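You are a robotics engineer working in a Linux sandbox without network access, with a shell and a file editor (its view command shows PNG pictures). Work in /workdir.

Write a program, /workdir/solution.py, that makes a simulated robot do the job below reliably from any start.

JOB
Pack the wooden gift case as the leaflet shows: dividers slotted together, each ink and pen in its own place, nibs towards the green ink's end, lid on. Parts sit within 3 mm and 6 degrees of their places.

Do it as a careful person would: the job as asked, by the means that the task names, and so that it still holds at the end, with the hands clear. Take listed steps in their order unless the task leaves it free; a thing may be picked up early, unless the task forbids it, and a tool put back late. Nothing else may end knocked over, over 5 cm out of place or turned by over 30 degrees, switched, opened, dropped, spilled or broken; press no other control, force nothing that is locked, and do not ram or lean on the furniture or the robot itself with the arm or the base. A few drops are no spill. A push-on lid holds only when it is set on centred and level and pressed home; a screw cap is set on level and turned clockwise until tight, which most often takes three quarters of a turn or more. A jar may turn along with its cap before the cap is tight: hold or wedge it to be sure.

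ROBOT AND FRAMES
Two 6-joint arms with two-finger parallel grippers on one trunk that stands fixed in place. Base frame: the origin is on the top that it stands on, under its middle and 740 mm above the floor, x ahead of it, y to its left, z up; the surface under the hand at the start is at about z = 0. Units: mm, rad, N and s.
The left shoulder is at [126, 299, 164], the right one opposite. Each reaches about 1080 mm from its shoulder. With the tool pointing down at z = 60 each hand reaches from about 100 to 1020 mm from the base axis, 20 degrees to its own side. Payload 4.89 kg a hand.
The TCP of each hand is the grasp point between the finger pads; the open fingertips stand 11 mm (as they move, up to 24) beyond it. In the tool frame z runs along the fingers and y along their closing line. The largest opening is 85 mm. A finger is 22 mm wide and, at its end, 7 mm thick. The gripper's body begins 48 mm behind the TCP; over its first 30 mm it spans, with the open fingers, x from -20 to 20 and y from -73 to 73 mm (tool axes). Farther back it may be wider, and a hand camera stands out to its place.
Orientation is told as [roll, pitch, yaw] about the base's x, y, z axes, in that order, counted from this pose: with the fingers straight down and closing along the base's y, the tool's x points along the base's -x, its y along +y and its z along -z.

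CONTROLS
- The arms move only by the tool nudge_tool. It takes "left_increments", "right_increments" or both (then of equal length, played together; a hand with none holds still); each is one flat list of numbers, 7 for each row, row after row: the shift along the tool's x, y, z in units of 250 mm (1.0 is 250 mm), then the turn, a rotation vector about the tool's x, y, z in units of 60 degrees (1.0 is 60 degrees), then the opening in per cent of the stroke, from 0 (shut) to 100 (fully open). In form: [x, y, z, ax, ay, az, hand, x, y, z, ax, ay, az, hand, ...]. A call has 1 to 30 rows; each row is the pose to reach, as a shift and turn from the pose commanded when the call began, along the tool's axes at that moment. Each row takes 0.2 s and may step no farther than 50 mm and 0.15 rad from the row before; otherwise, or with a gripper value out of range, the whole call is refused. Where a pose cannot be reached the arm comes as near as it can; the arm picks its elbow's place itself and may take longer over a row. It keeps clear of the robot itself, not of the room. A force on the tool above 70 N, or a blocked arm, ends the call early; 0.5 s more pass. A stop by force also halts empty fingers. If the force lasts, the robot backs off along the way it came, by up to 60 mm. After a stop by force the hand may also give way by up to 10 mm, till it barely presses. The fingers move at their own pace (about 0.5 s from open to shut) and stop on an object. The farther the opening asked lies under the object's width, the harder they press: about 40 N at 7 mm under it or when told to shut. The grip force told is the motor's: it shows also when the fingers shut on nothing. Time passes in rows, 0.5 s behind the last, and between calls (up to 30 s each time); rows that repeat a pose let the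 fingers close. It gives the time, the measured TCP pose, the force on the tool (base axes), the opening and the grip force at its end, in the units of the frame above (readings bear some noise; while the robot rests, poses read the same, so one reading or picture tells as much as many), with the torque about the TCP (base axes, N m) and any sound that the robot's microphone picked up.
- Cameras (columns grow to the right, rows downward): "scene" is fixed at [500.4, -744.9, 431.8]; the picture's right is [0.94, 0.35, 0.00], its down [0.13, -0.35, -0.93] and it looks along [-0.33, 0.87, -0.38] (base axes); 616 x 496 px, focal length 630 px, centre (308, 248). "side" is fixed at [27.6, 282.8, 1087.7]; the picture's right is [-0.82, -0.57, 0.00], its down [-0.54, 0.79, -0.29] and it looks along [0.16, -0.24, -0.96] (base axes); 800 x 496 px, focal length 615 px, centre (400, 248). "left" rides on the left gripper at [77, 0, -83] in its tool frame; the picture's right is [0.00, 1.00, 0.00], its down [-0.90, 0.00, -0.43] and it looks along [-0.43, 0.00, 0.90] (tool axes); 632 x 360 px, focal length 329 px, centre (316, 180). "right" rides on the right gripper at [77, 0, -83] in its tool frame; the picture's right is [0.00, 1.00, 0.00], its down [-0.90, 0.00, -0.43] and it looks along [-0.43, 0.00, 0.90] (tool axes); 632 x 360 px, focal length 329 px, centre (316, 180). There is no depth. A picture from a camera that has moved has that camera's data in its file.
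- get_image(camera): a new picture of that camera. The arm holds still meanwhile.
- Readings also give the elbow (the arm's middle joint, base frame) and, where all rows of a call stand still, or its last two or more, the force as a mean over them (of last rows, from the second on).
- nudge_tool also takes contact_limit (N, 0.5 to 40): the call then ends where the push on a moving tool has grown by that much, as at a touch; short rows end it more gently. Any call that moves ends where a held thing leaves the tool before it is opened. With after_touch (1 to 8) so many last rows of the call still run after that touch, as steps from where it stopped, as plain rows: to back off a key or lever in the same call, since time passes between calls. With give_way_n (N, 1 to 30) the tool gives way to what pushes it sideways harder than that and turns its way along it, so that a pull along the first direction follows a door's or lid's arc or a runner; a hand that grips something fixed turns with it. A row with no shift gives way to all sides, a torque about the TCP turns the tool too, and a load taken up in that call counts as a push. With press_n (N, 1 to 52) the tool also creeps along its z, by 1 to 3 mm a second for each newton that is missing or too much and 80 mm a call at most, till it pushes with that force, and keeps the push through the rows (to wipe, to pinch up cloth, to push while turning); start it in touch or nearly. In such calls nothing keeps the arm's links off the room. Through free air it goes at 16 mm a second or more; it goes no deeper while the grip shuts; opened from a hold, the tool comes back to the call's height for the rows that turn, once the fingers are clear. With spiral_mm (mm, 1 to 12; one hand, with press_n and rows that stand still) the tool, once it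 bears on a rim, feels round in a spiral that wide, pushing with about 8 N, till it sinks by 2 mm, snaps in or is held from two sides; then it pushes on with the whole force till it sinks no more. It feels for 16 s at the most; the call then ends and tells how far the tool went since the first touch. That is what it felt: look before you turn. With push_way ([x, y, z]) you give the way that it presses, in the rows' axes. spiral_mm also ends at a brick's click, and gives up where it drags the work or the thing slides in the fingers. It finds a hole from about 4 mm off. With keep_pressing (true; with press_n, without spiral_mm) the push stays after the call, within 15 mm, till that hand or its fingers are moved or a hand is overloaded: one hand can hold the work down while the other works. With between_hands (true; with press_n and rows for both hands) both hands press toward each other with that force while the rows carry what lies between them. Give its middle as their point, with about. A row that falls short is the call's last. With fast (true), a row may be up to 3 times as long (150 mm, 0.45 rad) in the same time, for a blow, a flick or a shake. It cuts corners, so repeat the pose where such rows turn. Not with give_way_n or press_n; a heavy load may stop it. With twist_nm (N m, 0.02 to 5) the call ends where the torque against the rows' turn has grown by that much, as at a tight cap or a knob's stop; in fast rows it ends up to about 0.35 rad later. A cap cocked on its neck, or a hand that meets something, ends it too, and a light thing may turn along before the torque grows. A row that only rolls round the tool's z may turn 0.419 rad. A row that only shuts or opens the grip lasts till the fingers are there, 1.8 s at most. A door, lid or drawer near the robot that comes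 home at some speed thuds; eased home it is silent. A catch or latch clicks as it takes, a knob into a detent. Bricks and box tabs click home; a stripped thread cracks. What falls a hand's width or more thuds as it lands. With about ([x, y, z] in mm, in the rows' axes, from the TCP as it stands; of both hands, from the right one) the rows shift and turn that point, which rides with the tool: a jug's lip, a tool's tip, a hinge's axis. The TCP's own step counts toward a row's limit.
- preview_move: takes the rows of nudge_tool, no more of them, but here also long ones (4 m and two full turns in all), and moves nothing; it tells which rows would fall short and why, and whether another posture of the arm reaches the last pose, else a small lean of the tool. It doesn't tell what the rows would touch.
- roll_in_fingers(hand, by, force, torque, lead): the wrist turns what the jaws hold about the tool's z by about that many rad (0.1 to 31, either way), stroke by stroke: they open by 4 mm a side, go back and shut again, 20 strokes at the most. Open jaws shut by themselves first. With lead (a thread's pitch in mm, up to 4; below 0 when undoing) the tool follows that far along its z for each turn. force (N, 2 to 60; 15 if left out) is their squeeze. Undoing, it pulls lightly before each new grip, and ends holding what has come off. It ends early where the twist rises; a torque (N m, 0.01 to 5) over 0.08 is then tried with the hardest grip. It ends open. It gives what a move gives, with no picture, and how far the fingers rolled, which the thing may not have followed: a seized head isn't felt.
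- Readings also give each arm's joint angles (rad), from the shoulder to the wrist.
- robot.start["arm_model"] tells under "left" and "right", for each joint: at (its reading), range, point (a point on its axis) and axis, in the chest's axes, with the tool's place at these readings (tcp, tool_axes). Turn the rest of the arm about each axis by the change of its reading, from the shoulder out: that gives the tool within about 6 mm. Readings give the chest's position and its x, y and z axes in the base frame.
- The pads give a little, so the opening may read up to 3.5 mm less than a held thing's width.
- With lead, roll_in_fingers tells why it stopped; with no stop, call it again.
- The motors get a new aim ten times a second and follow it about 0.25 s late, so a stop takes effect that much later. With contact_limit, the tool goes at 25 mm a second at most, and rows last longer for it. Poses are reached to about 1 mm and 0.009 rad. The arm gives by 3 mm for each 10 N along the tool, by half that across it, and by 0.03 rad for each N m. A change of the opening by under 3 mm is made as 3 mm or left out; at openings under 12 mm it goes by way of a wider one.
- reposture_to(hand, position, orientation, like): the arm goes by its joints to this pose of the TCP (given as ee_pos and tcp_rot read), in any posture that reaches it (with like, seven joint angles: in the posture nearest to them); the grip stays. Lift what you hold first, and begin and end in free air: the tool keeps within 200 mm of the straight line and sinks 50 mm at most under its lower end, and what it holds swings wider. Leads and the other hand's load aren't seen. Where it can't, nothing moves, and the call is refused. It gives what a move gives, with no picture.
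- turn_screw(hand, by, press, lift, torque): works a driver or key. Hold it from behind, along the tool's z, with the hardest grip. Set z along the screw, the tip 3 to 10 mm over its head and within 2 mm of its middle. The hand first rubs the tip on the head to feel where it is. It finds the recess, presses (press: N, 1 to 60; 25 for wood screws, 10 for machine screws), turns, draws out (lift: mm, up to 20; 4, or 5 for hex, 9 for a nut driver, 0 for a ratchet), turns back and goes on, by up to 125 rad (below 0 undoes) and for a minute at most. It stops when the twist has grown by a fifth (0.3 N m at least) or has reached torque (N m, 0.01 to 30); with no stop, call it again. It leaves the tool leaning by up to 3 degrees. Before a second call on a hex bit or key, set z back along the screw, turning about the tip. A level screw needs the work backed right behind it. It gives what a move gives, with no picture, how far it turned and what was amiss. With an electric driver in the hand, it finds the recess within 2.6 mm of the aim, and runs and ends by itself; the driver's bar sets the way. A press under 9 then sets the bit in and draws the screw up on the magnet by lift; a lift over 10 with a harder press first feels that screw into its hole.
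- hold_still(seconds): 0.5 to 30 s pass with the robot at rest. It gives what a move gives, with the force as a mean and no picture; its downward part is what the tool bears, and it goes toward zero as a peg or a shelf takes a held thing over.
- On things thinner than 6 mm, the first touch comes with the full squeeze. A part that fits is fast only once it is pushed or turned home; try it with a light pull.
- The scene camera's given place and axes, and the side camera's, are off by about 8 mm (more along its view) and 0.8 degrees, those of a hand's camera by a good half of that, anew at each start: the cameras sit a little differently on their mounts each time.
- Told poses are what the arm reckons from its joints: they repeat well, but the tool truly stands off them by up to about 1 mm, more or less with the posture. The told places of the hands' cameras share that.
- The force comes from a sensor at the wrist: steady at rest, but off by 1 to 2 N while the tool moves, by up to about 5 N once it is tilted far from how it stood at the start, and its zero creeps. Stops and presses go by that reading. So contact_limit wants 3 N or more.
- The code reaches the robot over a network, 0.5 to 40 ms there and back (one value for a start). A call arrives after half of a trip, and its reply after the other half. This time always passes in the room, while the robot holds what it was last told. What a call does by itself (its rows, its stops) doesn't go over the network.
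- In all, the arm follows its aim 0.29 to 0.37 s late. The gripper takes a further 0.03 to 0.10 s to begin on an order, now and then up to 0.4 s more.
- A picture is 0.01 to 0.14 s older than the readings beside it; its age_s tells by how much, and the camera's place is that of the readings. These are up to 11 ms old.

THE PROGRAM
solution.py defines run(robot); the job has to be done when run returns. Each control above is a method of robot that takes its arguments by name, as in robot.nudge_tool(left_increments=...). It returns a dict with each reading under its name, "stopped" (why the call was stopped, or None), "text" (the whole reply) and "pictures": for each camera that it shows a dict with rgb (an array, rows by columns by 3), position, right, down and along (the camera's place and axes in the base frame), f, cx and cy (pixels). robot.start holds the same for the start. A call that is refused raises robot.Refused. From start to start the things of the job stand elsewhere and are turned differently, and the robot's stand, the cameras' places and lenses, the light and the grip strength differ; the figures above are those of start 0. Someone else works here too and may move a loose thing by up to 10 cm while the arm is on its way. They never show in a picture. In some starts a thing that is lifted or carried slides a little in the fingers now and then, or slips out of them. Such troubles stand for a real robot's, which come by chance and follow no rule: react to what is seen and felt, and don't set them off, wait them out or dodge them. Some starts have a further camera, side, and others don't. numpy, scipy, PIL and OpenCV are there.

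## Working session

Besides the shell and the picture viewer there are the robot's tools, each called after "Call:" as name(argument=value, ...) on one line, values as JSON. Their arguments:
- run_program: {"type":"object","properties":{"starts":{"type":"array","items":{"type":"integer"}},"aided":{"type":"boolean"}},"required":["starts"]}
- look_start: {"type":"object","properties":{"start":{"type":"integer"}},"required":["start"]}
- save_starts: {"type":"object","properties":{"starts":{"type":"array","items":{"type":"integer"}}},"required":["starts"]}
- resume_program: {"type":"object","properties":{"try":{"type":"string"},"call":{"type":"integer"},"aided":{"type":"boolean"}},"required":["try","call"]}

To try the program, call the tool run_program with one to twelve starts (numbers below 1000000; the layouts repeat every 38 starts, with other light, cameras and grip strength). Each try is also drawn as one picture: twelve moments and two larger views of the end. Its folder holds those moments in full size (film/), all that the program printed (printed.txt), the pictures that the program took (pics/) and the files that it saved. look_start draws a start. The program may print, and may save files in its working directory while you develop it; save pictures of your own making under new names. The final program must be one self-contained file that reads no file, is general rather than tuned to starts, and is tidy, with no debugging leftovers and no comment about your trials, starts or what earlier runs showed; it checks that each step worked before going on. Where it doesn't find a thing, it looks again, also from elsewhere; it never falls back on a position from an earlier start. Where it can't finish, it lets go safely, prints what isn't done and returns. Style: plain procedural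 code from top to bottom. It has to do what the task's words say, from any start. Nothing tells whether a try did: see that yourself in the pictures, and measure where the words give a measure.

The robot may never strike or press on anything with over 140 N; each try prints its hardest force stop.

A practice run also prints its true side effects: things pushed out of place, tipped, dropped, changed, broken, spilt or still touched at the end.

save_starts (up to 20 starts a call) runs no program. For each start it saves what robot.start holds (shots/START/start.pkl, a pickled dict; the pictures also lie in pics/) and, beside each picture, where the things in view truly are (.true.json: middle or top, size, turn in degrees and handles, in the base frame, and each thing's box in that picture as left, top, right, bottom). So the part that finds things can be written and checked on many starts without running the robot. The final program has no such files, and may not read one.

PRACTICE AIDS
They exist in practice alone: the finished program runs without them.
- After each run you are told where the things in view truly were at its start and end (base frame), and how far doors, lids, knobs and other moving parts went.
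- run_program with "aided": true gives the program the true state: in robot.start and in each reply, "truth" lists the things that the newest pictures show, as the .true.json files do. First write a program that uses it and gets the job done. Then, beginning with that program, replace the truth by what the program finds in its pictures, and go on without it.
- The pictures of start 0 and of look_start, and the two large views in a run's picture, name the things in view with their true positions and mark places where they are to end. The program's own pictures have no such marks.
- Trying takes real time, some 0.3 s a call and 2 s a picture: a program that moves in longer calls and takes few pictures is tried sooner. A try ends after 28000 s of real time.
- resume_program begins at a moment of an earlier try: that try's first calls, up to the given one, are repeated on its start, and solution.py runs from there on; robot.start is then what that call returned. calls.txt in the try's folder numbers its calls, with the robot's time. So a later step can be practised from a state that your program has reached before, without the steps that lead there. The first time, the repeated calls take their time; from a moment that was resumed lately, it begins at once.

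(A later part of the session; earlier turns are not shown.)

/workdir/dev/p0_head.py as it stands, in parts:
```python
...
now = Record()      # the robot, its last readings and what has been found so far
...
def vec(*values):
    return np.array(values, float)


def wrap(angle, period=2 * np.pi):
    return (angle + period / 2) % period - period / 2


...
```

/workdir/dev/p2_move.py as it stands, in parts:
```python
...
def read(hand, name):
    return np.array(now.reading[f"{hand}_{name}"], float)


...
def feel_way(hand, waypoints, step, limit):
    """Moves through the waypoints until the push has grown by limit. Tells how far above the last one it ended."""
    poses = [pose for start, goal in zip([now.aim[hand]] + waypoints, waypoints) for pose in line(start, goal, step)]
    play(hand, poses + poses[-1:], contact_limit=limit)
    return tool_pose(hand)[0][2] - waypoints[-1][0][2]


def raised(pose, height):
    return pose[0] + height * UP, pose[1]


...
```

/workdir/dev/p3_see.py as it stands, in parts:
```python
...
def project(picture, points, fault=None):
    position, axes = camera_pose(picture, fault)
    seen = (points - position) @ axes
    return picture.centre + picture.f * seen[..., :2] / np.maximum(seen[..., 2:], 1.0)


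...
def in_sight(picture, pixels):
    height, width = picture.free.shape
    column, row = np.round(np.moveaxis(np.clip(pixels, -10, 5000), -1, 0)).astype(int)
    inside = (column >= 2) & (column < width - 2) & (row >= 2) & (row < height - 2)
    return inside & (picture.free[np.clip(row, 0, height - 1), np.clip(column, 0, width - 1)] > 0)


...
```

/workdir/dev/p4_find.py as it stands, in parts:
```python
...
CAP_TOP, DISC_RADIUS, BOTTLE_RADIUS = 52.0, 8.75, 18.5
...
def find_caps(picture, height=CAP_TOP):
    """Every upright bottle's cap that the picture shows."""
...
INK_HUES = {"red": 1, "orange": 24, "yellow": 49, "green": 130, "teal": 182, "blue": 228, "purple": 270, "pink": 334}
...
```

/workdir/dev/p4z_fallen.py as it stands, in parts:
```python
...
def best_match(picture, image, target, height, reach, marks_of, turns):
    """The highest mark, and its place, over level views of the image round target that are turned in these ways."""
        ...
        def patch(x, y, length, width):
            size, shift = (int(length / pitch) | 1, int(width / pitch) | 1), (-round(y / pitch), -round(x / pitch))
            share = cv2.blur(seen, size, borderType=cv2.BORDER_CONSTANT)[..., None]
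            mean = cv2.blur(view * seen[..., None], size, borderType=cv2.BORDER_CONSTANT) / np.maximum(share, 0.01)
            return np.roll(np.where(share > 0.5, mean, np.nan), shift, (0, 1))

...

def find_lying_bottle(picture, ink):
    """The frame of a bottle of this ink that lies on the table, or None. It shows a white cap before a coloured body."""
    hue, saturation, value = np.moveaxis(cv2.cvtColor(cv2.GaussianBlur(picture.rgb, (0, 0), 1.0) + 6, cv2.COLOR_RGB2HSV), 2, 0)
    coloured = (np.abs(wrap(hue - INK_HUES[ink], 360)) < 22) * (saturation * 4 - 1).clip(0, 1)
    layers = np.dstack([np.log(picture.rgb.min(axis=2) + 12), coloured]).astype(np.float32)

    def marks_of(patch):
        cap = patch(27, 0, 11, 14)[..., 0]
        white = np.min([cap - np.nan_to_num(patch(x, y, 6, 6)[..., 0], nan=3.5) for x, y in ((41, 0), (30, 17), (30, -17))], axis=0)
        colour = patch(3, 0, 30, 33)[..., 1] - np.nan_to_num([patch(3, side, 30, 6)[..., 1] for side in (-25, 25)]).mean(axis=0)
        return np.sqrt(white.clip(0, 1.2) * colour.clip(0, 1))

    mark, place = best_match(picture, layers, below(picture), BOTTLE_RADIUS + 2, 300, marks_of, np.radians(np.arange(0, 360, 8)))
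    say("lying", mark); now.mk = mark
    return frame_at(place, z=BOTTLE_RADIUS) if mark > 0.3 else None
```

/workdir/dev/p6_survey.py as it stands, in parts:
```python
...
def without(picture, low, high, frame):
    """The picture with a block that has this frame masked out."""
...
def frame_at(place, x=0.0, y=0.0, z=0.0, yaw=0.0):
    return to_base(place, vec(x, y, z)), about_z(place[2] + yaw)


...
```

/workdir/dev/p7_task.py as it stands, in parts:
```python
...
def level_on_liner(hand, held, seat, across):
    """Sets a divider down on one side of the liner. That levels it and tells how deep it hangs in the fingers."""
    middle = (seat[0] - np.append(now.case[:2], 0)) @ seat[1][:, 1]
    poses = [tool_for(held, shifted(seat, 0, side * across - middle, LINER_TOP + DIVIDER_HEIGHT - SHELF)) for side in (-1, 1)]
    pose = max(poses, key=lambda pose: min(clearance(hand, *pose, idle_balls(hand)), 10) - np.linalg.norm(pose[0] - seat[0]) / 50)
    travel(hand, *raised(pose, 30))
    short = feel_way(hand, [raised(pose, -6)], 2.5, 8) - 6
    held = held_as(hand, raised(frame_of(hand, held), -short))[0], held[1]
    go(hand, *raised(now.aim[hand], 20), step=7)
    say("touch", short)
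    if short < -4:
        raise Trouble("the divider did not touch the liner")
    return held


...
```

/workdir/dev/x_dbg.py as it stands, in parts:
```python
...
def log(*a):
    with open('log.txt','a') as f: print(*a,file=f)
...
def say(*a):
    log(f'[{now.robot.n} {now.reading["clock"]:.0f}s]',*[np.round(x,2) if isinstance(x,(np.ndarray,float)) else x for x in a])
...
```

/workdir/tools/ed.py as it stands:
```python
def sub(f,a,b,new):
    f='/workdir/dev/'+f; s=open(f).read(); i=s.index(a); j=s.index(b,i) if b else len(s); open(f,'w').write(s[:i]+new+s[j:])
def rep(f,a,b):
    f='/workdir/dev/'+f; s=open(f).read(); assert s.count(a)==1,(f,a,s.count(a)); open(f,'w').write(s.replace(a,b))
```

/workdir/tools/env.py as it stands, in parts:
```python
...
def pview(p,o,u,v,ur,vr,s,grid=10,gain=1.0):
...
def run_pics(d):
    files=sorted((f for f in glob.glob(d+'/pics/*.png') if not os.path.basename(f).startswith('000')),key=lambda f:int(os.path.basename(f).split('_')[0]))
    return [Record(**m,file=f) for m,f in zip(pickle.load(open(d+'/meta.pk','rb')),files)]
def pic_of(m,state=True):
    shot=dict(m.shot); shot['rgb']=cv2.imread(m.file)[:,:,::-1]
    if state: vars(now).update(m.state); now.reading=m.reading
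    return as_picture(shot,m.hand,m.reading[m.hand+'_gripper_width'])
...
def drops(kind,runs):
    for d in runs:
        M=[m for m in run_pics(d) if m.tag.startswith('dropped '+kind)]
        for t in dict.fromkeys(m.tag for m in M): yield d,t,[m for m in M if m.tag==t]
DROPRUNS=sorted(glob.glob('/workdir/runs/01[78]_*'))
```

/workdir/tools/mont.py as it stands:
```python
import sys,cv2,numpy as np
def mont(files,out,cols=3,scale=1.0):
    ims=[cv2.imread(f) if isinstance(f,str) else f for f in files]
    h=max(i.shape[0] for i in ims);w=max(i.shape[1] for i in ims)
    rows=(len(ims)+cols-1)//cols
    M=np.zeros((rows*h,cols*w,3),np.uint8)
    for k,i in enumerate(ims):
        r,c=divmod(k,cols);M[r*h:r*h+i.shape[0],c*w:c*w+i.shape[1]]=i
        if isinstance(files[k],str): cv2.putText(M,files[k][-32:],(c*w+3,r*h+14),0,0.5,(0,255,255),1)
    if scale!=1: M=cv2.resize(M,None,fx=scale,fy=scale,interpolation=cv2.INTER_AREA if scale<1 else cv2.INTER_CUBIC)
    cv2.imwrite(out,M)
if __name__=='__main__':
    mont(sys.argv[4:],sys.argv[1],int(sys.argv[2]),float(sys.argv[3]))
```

```bash
cd /workdir && python3 - <<'E'
exec(open('tools/ed.py').read())
rep('p7_task.py',"""    short = feel_way(hand, [raised(pose, -6)], 2.5, 8) - 6
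""","""    for _ in range(3):      # a divider that has turned in the fingers touches early, with one end
        short = feel_way(hand, [raised(pose, -6)], 2.5, 8) - 6
        if short < 1:
            break
""")
E
cat > /tmp/tb.py <<'E'
exec(open('/workdir/tools/env.py').read())
import time
sets=[(d,t,ms) for d,t,ms in drops('set_ink',DROPRUNS)]
M=run_pics('/workdir/runs/021_start33'); ms=[m for m in M if any('green' in t['name'] and t['centre'][2]<22 for t in m.truth)]
sets.append(('021_33',"dropped set_ink ('green',",ms[:8]))
for d,t,ms in sets:
    ink=t.split("'")[1]
    for m in ms:
        tr=[k for k in m.truth if ink+' ink' in k['name']]
        p=pic_of(m); t0=time.time(); f=find_lying_bottle(p,ink)
        k=tr[0] if tr else None
        vis=k is not None and in_sight(p,project(p,np.array(k['centre'])))
        print(d[-10:],ink,m.n,'vis' if vis else '-',k and (k['centre'],k['tilt'],k['yaw']),'mark %.2f'%now.mk,None if f is None or k is None else ((f[0]-k['centre'])@f[1]).round(1),None if f is None else round(np.degrees(np.arctan2(f[1][1,0],f[1][0,0]))),'%.1fs'%(time.time()-t0))
E
python3 /tmp/tb.py
```

```text
017_start3 red 263 vis ([282.0, -185.0, 26.0], 0, -30.0) mark 0.45 [65.2 -6.9 -7.5] -160 1.7s
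017_start3 red 266 vis ([282.0, -185.0, 26.0], 0, -30.0) mark 0.62 [-26.4   1.7  -7.5] -160 1.8s
017_start3 red 270 vis ([282.0, -185.0, 26.0], 0, -30.0) mark 0.66 [-124.6    0.6   -7.5] 16 1.7s
017_start3 orange 292 vis ([191.0, -205.0, 26.0], 0, 59.0) mark 0.44 [-21.6   2.9  -7.5] -72 1.6s
017_start3 orange 295 vis ([191.0, -205.0, 26.0], 0, 59.0) mark 0.59 [-28.6  -1.1  -7.5] -160 1.7s
017_start3 orange 299 vis ([191.0, -205.0, 26.0], 0, 59.0) mark 0.56 [-26.9  -0.7  -7.5] 40 1.8s
017_start3 yellow 318 vis ([307.0, -312.0, 26.0], 0, 151.0) mark 0.63 [ 225.8 -115.5   -7.5] -64 1.5s
017_start3 yellow 321 vis ([307.0, -312.0, 26.0], 0, 151.0) mark 0.69 [-21.8   0.8  -7.5] 64 1.5s
017_start3 yellow 325 vis ([307.0, -312.0, 26.0], 0, 151.0) mark 0.60 [207.2 -87.3  -7.5] -56 1.5s
017_start3 green 342 vis ([104.0, -1.0, 26.0], 0, -116.0) mark 0.45 [-16.3   0.2  -7.5] -152 1.7s
017_start3 green 346 vis ([104.0, -1.0, 26.0], 0, -116.0) mark 0.51 [-21.3   4.6  -7.5] 128 1.9s
017_start3 green 350 vis ([104.0, -1.0, 26.0], 0, -116.0) mark 0.56 [-25.1  -2.2  -7.5] -120 1.6s
18_start11 red 274 vis ([201.0, -162.0, 26.0], 0, 20.0) mark 0.63 [-104.9    9.3   -7.5] 176 1.7s
18_start11 red 277 vis ([201.0, -162.0, 26.0], 0, 20.0) mark 0.87 [ 57.3 -36.7  -7.5] 16 1.6s
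18_start11 red 281 vis ([201.0, -162.0, 26.0], 0, 20.0) mark 0.60 [-96.7 -10.9  -7.5] 160 1.5s
18_start11 orange 303 vis ([311.0, -150.0, 19.0], 90, -48.0) mark 0.93 [-6.5 -0.8 -0.5] 48 1.6s
18_start11 orange 306 vis ([311.0, -150.0, 19.0], 90, -48.0) mark 0.97 [-7.  -1.1 -0.5] 40 1.4s
18_start11 orange 309 vis ([311.0, -150.0, 19.0], 90, -48.0) mark 0.98 [-8.9 -0.8 -0.5] 48 1.8s
18_start11 green 335 vis ([347.0, -220.0, 26.0], 0, 82.0) mark 0.33 [-17.2  -3.9  -7.5] 24 1.7s
18_start11 green 338 vis ([347.0, -220.0, 26.0], 0, 82.0) mark 0.45 [-29.3   2.7  -7.5] -88 1.7s
18_start11 green 342 vis ([347.0, -220.0, 26.0], 0, 82.0) mark 0.45 [-28.8  -1.2  -7.5] 40 1.7s
18_start15 red 264 vis ([340.0, -272.0, 19.0], 90, -2.0) mark 0.78 [-9.4 -1.5 -0.5] -96 1.4s
18_start15 red 267 vis ([340.0, -272.0, 19.0], 90, -2.0) mark 0.81 [-13.   -0.7  -0.5] -88 1.7s
18_start15 red 271 vis ([340.0, -272.0, 19.0], 90, -2.0) mark 0.64 [-4.7 -1.6 -0.5] -96 1.8s
18_start15 yellow 291 vis ([441.0, -15.0, 26.0], 0, 172.0) mark 0.75 [-21.4 210.3  -7.5] 8 1.8s
18_start15 yellow 294 vis ([441.0, -15.0, 26.0], 0, 172.0) mark 0.59 [-0.3  4.9 -7.5] 88 1.8s
18_start15 yellow 298 vis ([441.0, -15.0, 26.0], 0, 172.0) mark 0.54 [-24.6  -2.   -7.5] 64 1.8s
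18_start15 green 314 vis ([383.0, 3.0, 19.0], 90, -29.0) mark 0.75 [-8.3 -1.4 -0.5] -120 1.5s
18_start15 green 317 vis ([383.0, 3.0, 19.0], 90, -29.0) mark 0.69 [-8.6  0.4 -0.5] -128 1.5s
18_start15 green 321 vis ([383.0, 3.0, 19.0], 90, -29.0) mark 0.78 [-6.5 -0.4 -0.5] -120 1.5s
18_start16 red 283 vis ([219.0, -389.0, 19.0], 90, -19.0) mark 0.83 [-8.5 -0.2 -0.5] -112 1.3s
18_start16 red 287 vis ([219.0, -389.0, 19.0], 90, -19.0) mark 0.79 [-4.8 -0.3 -0.5] -104 1.7s
18_start16 red 290 vis ([219.0, -389.0, 19.0], 90, -19.0) mark 0.84 [-7.   0.1 -0.5] -112 1.8s
18_start16 orange 306 vis ([307.0, -460.0, 26.0], 0, -24.0) mark 0.70 [121.3  68.   -7.5] -104 1.6s
18_start16 orange 309 vis ([307.0, -460.0, 26.0], 0, -24.0) mark 0.74 [183.3  35.5  -7.5] -88 1.6s
18_start16 orange 313 vis ([307.0, -460.0, 26.0], 0, -24.0) mark 0.74 [170.7 -96.4  -7.5] -64 1.5s
18_start16 yellow 332 vis ([128.0, 75.0, 26.0], 0, -171.0) mark 0.80 [175.8 102.8  -7.5] 8 1.6s
18_start16 yellow 335 vis ([128.0, 75.0, 26.0], 0, -171.0) mark 0.88 [-82.1 150.1  -7.5] -64 1.7s
18_start16 yellow 338 vis ([128.0, 75.0, 26.0], 0, -171.0) mark 0.98 [ 136.5 -175.8   -7.5] 104 1.7s
18_start16 green 354 vis ([181.0, 61.0, 26.0], 0, -141.0) mark 0.36 [-19.3   1.2  -7.5] -24 1.5s
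18_start16 green 357 vis ([181.0, 61.0, 26.0], 0, -141.0) mark 0.47 [-28.5  -0.5  -7.5] -40 1.6s
18_start16 green 361 vis ([181.0, 61.0, 26.0], 0, -141.0) mark 0.55 [-26.8  -1.3  -7.5] 128 1.5s
18_start17 red 240 vis ([262.0, -290.0, 19.0], 90, -32.0) mark 0.83 [-9.   0.5 -0.5] -128 1.4s
18_start17 red 243 vis ([262.0, -290.0, 19.0], 90, -32.0) mark 0.85 [-12.3  -1.2  -0.5] -128 1.4s
18_start17 red 247 vis ([262.0, -290.0, 19.0], 90, -32.0) mark 0.73 [-4.9 -0.8 -0.5] -120 1.3s
18_start17 yellow 271 vis ([291.0, -413.0, 26.0], 0, -49.0) mark 0.58 [ 185.4 -200.2   -7.5] -24 1.5s
18_start17 yellow 274 vis ([291.0, -413.0, 26.0], 0, -49.0) mark 0.66 [-19.3   2.9  -7.5] 72 1.5s
18_start17 yellow 278 vis ([291.0, -413.0, 26.0], 0, -49.0) mark 0.82 [ 198.3 -302.9   -7.5] -88 1.6s
18_start17 green 294 vis ([363.0, -401.0, 26.0], 0, 16.0) mark 0.36 [-18.3   2.7  -7.5] -72 1.7s
18_start17 green 297 vis ([363.0, -401.0, 26.0], 0, 16.0) mark 0.52 [-26.9   2.6  -7.5] -96 1.3s
18_start17 green 301 vis ([363.0, -401.0, 26.0], 0, 16.0) mark 0.47 [-27.6  -3.5  -7.5] 56 1.3s
018_start6 red 235 vis ([157.0, 173.0, 24.0], 90, 106.0) mark 0.70 [ 2.2  0.6 -5.5] 160 1.4s
018_start6 red 238 vis ([157.0, 173.0, 24.0], 90, 106.0) mark 0.48 [-5.3 -2.5 -5.5] -168 1.3s
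018_start6 red 242 - ([157.0, 173.0, 24.0], 90, 106.0) mark 0.43 [ 134.5 -208.2   -5.5] 8 1.3s
018_start6 orange 260 vis ([114.0, -187.0, 19.0], 90, -6.0) mark 0.78 [-8.1 -0.9 -0.5] 88 1.3s
018_start6 orange 263 vis ([114.0, -187.0, 19.0], 90, -6.0) mark 0.88 [-11.1   0.1  -0.5] 80 1.1s
018_start6 orange 266 vis ([114.0, -187.0, 19.0], 90, -6.0) mark 0.70 [-8.3 -0.4 -0.5] 96 1.2s
018_start6 yellow 287 vis ([370.0, 198.0, 26.0], 0, 123.0) mark 0.68 [  15.8 -113.1   -7.5] -168 1.2s
018_start6 yellow 290 vis ([370.0, 198.0, 26.0], 0, 123.0) mark 0.83 [-81.7  98.2  -7.5] 0 1.3s
018_start6 yellow 294 vis ([370.0, 198.0, 26.0], 0, 123.0) mark 0.84 [81.9 86.6 -7.5] 24 1.2s
018_start6 green 310 vis ([284.0, 53.0, 26.0], 0, 139.0) mark 0.38 [-18.6  -2.5  -7.5] 32 1.3s
018_start6 green 313 vis ([284.0, 53.0, 26.0], 0, 139.0) mark 0.56 [-24.1  -2.7  -7.5] 48 1.3s
018_start6 green 317 vis ([284.0, 53.0, 26.0], 0, 139.0) mark 0.49 [-28.4  -0.5  -7.5] 40 1.3s
021_33 green 481 - ([228.0, -159.0, 19.0], 90, 30.0) mark 0.42 [-41.9   7.   -0.5] -48 1.2s
021_33 green 484 vis ([228.0, -159.0, 19.0], 90, 30.0) mark 0.69 [-7.2  1.3 -0.5] 120 1.3s
021_33 green 487 vis ([228.0, -159.0, 19.0], 90, 30.0) mark 0.62 [-4.7  0.1 -0.5] 120 1.3s
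021_33 green 492 vis ([228.0, -159.0, 19.0], 90, 30.0) mark 0.44 [-17.8  -4.2  -0.5] -136 1.2s
021_33 green 495 - ([228.0, -159.0, 19.0], 90, 30.0) mark 0.00 None None 1.3s
021_33 green 498 vis ([228.0, -159.0, 19.0], 90, 30.0) mark 0.53 [-4.3  0.1 -0.5] 120 1.2s
021_33 green 501 vis ([228.0, -159.0, 19.0], 90, 30.0) mark 0.61 [-8.9  1.  -0.5] 120 1.2s
021_33 green 504 - ([228.0, -159.0, 19.0], 90, 30.0) mark 0.49 [-21.6  13.7  -0.5] 176 1.1s
```

```bash
cd /workdir && cat > /tmp/tb2.py <<'E'
exec(open('/workdir/tools/env.py').read())
sets=[(d,t,ms) for d,t,ms in drops('set_ink',DROPRUNS)]
M=run_pics('/workdir/runs/021_start33'); ms=[m for m in M if m.n in (484,487,498)]
sets.append(('021_33',"dropped set_ink ('green',",ms))
cols=[]
for d,t,ms in sets:
    ink=t.split("'")[1]; k=[k for k in ms[0].truth if ink+' ink' in k['name']][0]
    if k['tilt']<45: continue
    col=[]
    for m in ms:
        p=pic_of(m); col.append(pview(p,k['centre'],(1,0,0),(0,1,0),(-45,45),(-45,45),2,grid=0,gain=1.4))
    cols.append(np.vstack(col))
print(k)
cv2.imwrite('/tmp/a.png',np.hstack(cols))
E
python3 /tmp/tb2.py
```

```text
{'name': 'small green ink bottle', 'centre': [228.0, -159.0, 19.0], 'size': [37.0, 37.0, 52.0], 'yaw': 30.0, 'tilt': 90, 'foot_top_z': [-8.0, 45.0]}
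```

View /tmp/a.png

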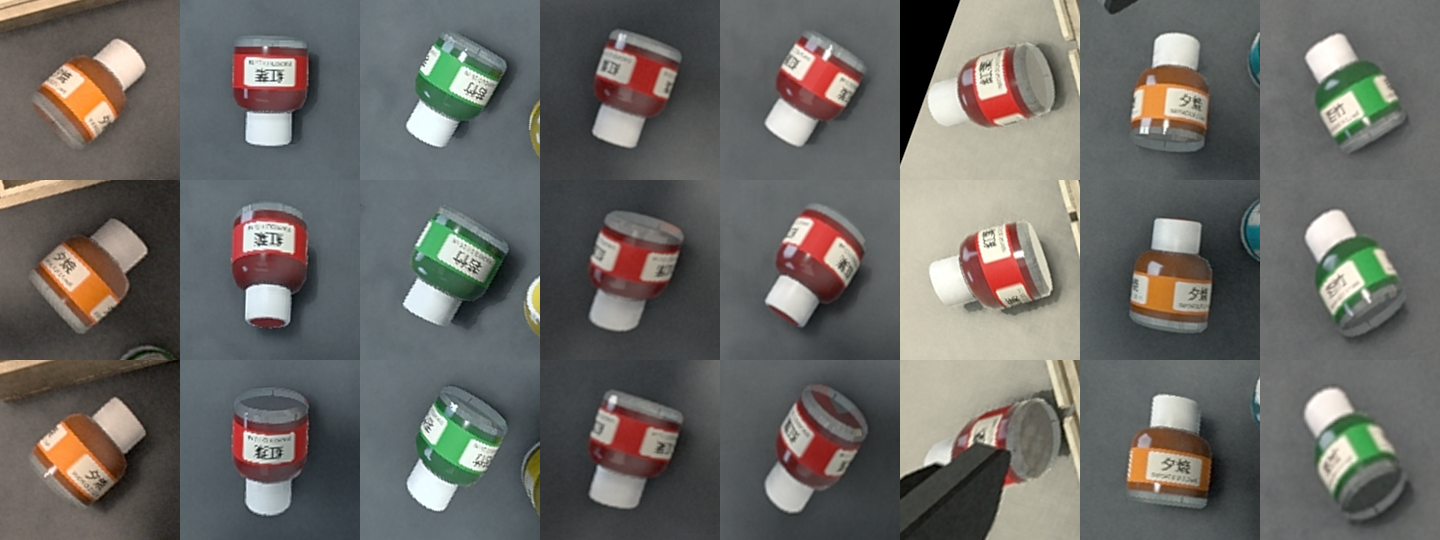

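```bash
cd /workdir && python3 - <<'E'
exec(open('tools/ed.py').read())
sub('p4z_fallen.py','def find_lying_bottle',None,'''def find_lying_bottle(picture, ink, target, reach):
    """The frame of a bottle of this ink that lies on the table, or None. It shows a white cap before a coloured body."""
    for cap in find_caps(picture):
        picture = without(picture, vec(-15, -15, -CAP_TOP), vec(15, 15, 0), (cap.middle, np.eye(3)))
    hue, saturation, _ = np.moveaxis(cv2.cvtColor(cv2.GaussianBlur(picture.rgb, (0, 0), 1.0) + 6, cv2.COLOR_RGB2HSV), 2, 0)
    coloured = (np.abs(wrap(hue - INK_HUES[ink], 360)) < 22) * (saturation * 4 - 1).clip(0, 1)
    layers = np.dstack([np.log(picture.rgb.min(axis=2) + 12), coloured]).astype(np.float32)

    def marks_of(patch):
        cap = patch(19, 0, 13, 19)[..., 0]
        steps = [cap - np.nan_to_num(patch(x, y, length, width)[..., 0], nan=4.0)
                 for x, y, length, width in ((31, 0, 7, 19), (19, 15, 13, 7), (19, -15, 13, 7), (5, 0, 10, 22))]
        body = np.mean([patch(-5, 13 * side, 22, 10)[..., 1] - np.nan_to_num(patch(-5, 23 * side, 22, 7)[..., 1]) for side in (-1, 1)], axis=0)
        return (np.clip(steps, 0, 1.2).prod(axis=0) * (patch(4, 0, 10, 22)[..., 1] * body.clip(0, 1)) ** 2) ** 0.25

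    mark, place = best_match(picture, layers, target, BOTTLE_RADIUS, reach, marks_of, np.radians(np.arange(0, 360, 6)))
    say("lying", mark); now.mk = mark
    return frame_at(place, z=BOTTLE_RADIUS) if mark > 0.3 else None
''')
E
sed -i 's/f=find_lying_bottle(p,ink)/f=find_lying_bottle(p,ink,below(p),260)/' /tmp/tb.py; python3 /tmp/tb.py | awk '{ if ($0 ~ /, 90, /) print "L", $0; else if ($0 !~ /None None/) print "U",$0}' | cut -c1-140
```

```text
L 18_start11 orange 303 vis ([311.0, -150.0, 19.0], 90, -48.0) mark 0.80 [ 1.6  0.2 -0.5] 42 2.4s
L 18_start11 orange 306 vis ([311.0, -150.0, 19.0], 90, -48.0) mark 0.89 [ 1.9  0.3 -0.5] 36 2.6s
L 18_start11 orange 309 vis ([311.0, -150.0, 19.0], 90, -48.0) mark 0.92 [ 0.5 -1.8 -0.5] 54 2.7s
L 18_start15 red 264 vis ([340.0, -272.0, 19.0], 90, -2.0) mark 0.83 [-0.4  0.  -0.5] -96 2.3s
L 18_start15 red 267 vis ([340.0, -272.0, 19.0], 90, -2.0) mark 0.86 [-4.7 -1.8 -0.5] -96 2.4s
L 18_start15 red 271 vis ([340.0, -272.0, 19.0], 90, -2.0) mark 0.50 [ 4.6 -1.4 -0.5] -90 2.3s
L 18_start15 green 314 vis ([383.0, 3.0, 19.0], 90, -29.0) mark 0.74 [ 1.3  2.2 -0.5] -126 2.4s
L 18_start15 green 317 vis ([383.0, 3.0, 19.0], 90, -29.0) mark 0.64 [ 0.7 -0.8 -0.5] -126 2.5s
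L 18_start15 green 321 vis ([383.0, 3.0, 19.0], 90, -29.0) mark 0.58 [ 2.   6.9 -0.5] -138 2.4s
L 18_start16 red 283 vis ([219.0, -389.0, 19.0], 90, -19.0) mark 0.69 [-0.8 -1.6 -0.5] -102 2.2s
L 18_start16 red 287 vis ([219.0, -389.0, 19.0], 90, -19.0) mark 0.53 [ 0.6 -8.9 -0.5] -84 2.1s
L 18_start16 red 290 vis ([219.0, -389.0, 19.0], 90, -19.0) mark 0.60 [-0.1  3.1 -0.5] -120 2.3s
U 18_start16 orange 309 vis ([307.0, -460.0, 26.0], 0, -24.0) mark 0.40 [ -12.5 -110.3   -7.5] -126 2.5s
U 18_start16 orange 313 vis ([307.0, -460.0, 26.0], 0, -24.0) mark 0.34 [ -37.9 -107.2   -7.5] -108 2.4s
U 18_start16 yellow 335 vis ([128.0, 75.0, 26.0], 0, -171.0) mark 0.42 [-48.4 160.   -7.5] -54 2.3s
L 18_start17 red 240 vis ([262.0, -290.0, 19.0], 90, -32.0) mark 0.67 [ 0.4 -2.  -0.5] -120 3.0s
L 18_start17 red 243 vis ([262.0, -290.0, 19.0], 90, -32.0) mark 0.75 [-3.6  2.5 -0.5] -138 2.5s
L 18_start17 red 247 vis ([262.0, -290.0, 19.0], 90, -32.0) mark 0.63 [ 4.8 -2.4 -0.5] -114 2.3s
L 018_start6 red 235 vis ([157.0, 173.0, 24.0], 90, 106.0) mark 0.47 [ 8.4 -2.9 -5.5] -162 2.1s
L 018_start6 red 238 vis ([157.0, 173.0, 24.0], 90, 106.0) mark 0.33 [ 3.7 -5.9 -5.5] -156 2.8s
L 018_start6 red 242 - ([157.0, 173.0, 24.0], 90, 106.0) mark 0.08 None None 2.8s
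L 018_start6 orange 260 vis ([114.0, -187.0, 19.0], 90, -6.0) mark 0.75 [ 1.3 -3.2 -0.5] 90 2.2s
L 018_start6 orange 263 vis ([114.0, -187.0, 19.0], 90, -6.0) mark 0.68 [-2.7 -1.2 -0.5] 90 2.1s
L 018_start6 orange 266 vis ([114.0, -187.0, 19.0], 90, -6.0) mark 0.62 [-0.4 -0.  -0.5] 90 1.9s
U 018_start6 yellow 290 vis ([370.0, 198.0, 26.0], 0, 123.0) mark 0.42 [-77.1 -76.7  -7.5] -138 2.2s
U 018_start6 yellow 294 vis ([370.0, 198.0, 26.0], 0, 123.0) mark 0.38 [92.4 88.1 -7.5] 24 2.1s
L 021_33 green 481 - ([228.0, -159.0, 19.0], 90, 30.0) mark 0.03 None None 2.7s
L 021_33 green 484 vis ([228.0, -159.0, 19.0], 90, 30.0) mark 0.61 [ 1.3  3.5 -0.5] 114 2.0s
L 021_33 green 487 vis ([228.0, -159.0, 19.0], 90, 30.0) mark 0.51 [ 2.9  2.9 -0.5] 114 2.0s
L 021_33 green 492 vis ([228.0, -159.0, 19.0], 90, 30.0) mark 0.00 None None 2.0s
L 021_33 green 495 - ([228.0, -159.0, 19.0], 90, 30.0) mark 0.00 None None 1.9s
L 021_33 green 498 vis ([228.0, -159.0, 19.0], 90, 30.0) mark 0.29 None None 1.9s
L 021_33 green 501 vis ([228.0, -159.0, 19.0], 90, 30.0) mark 0.43 [-2.8  6.3 -0.5] 108 2.1s
L 021_33 green 504 - ([228.0, -159.0, 19.0], 90, 30.0) mark 0.25 None None 2.1s
```

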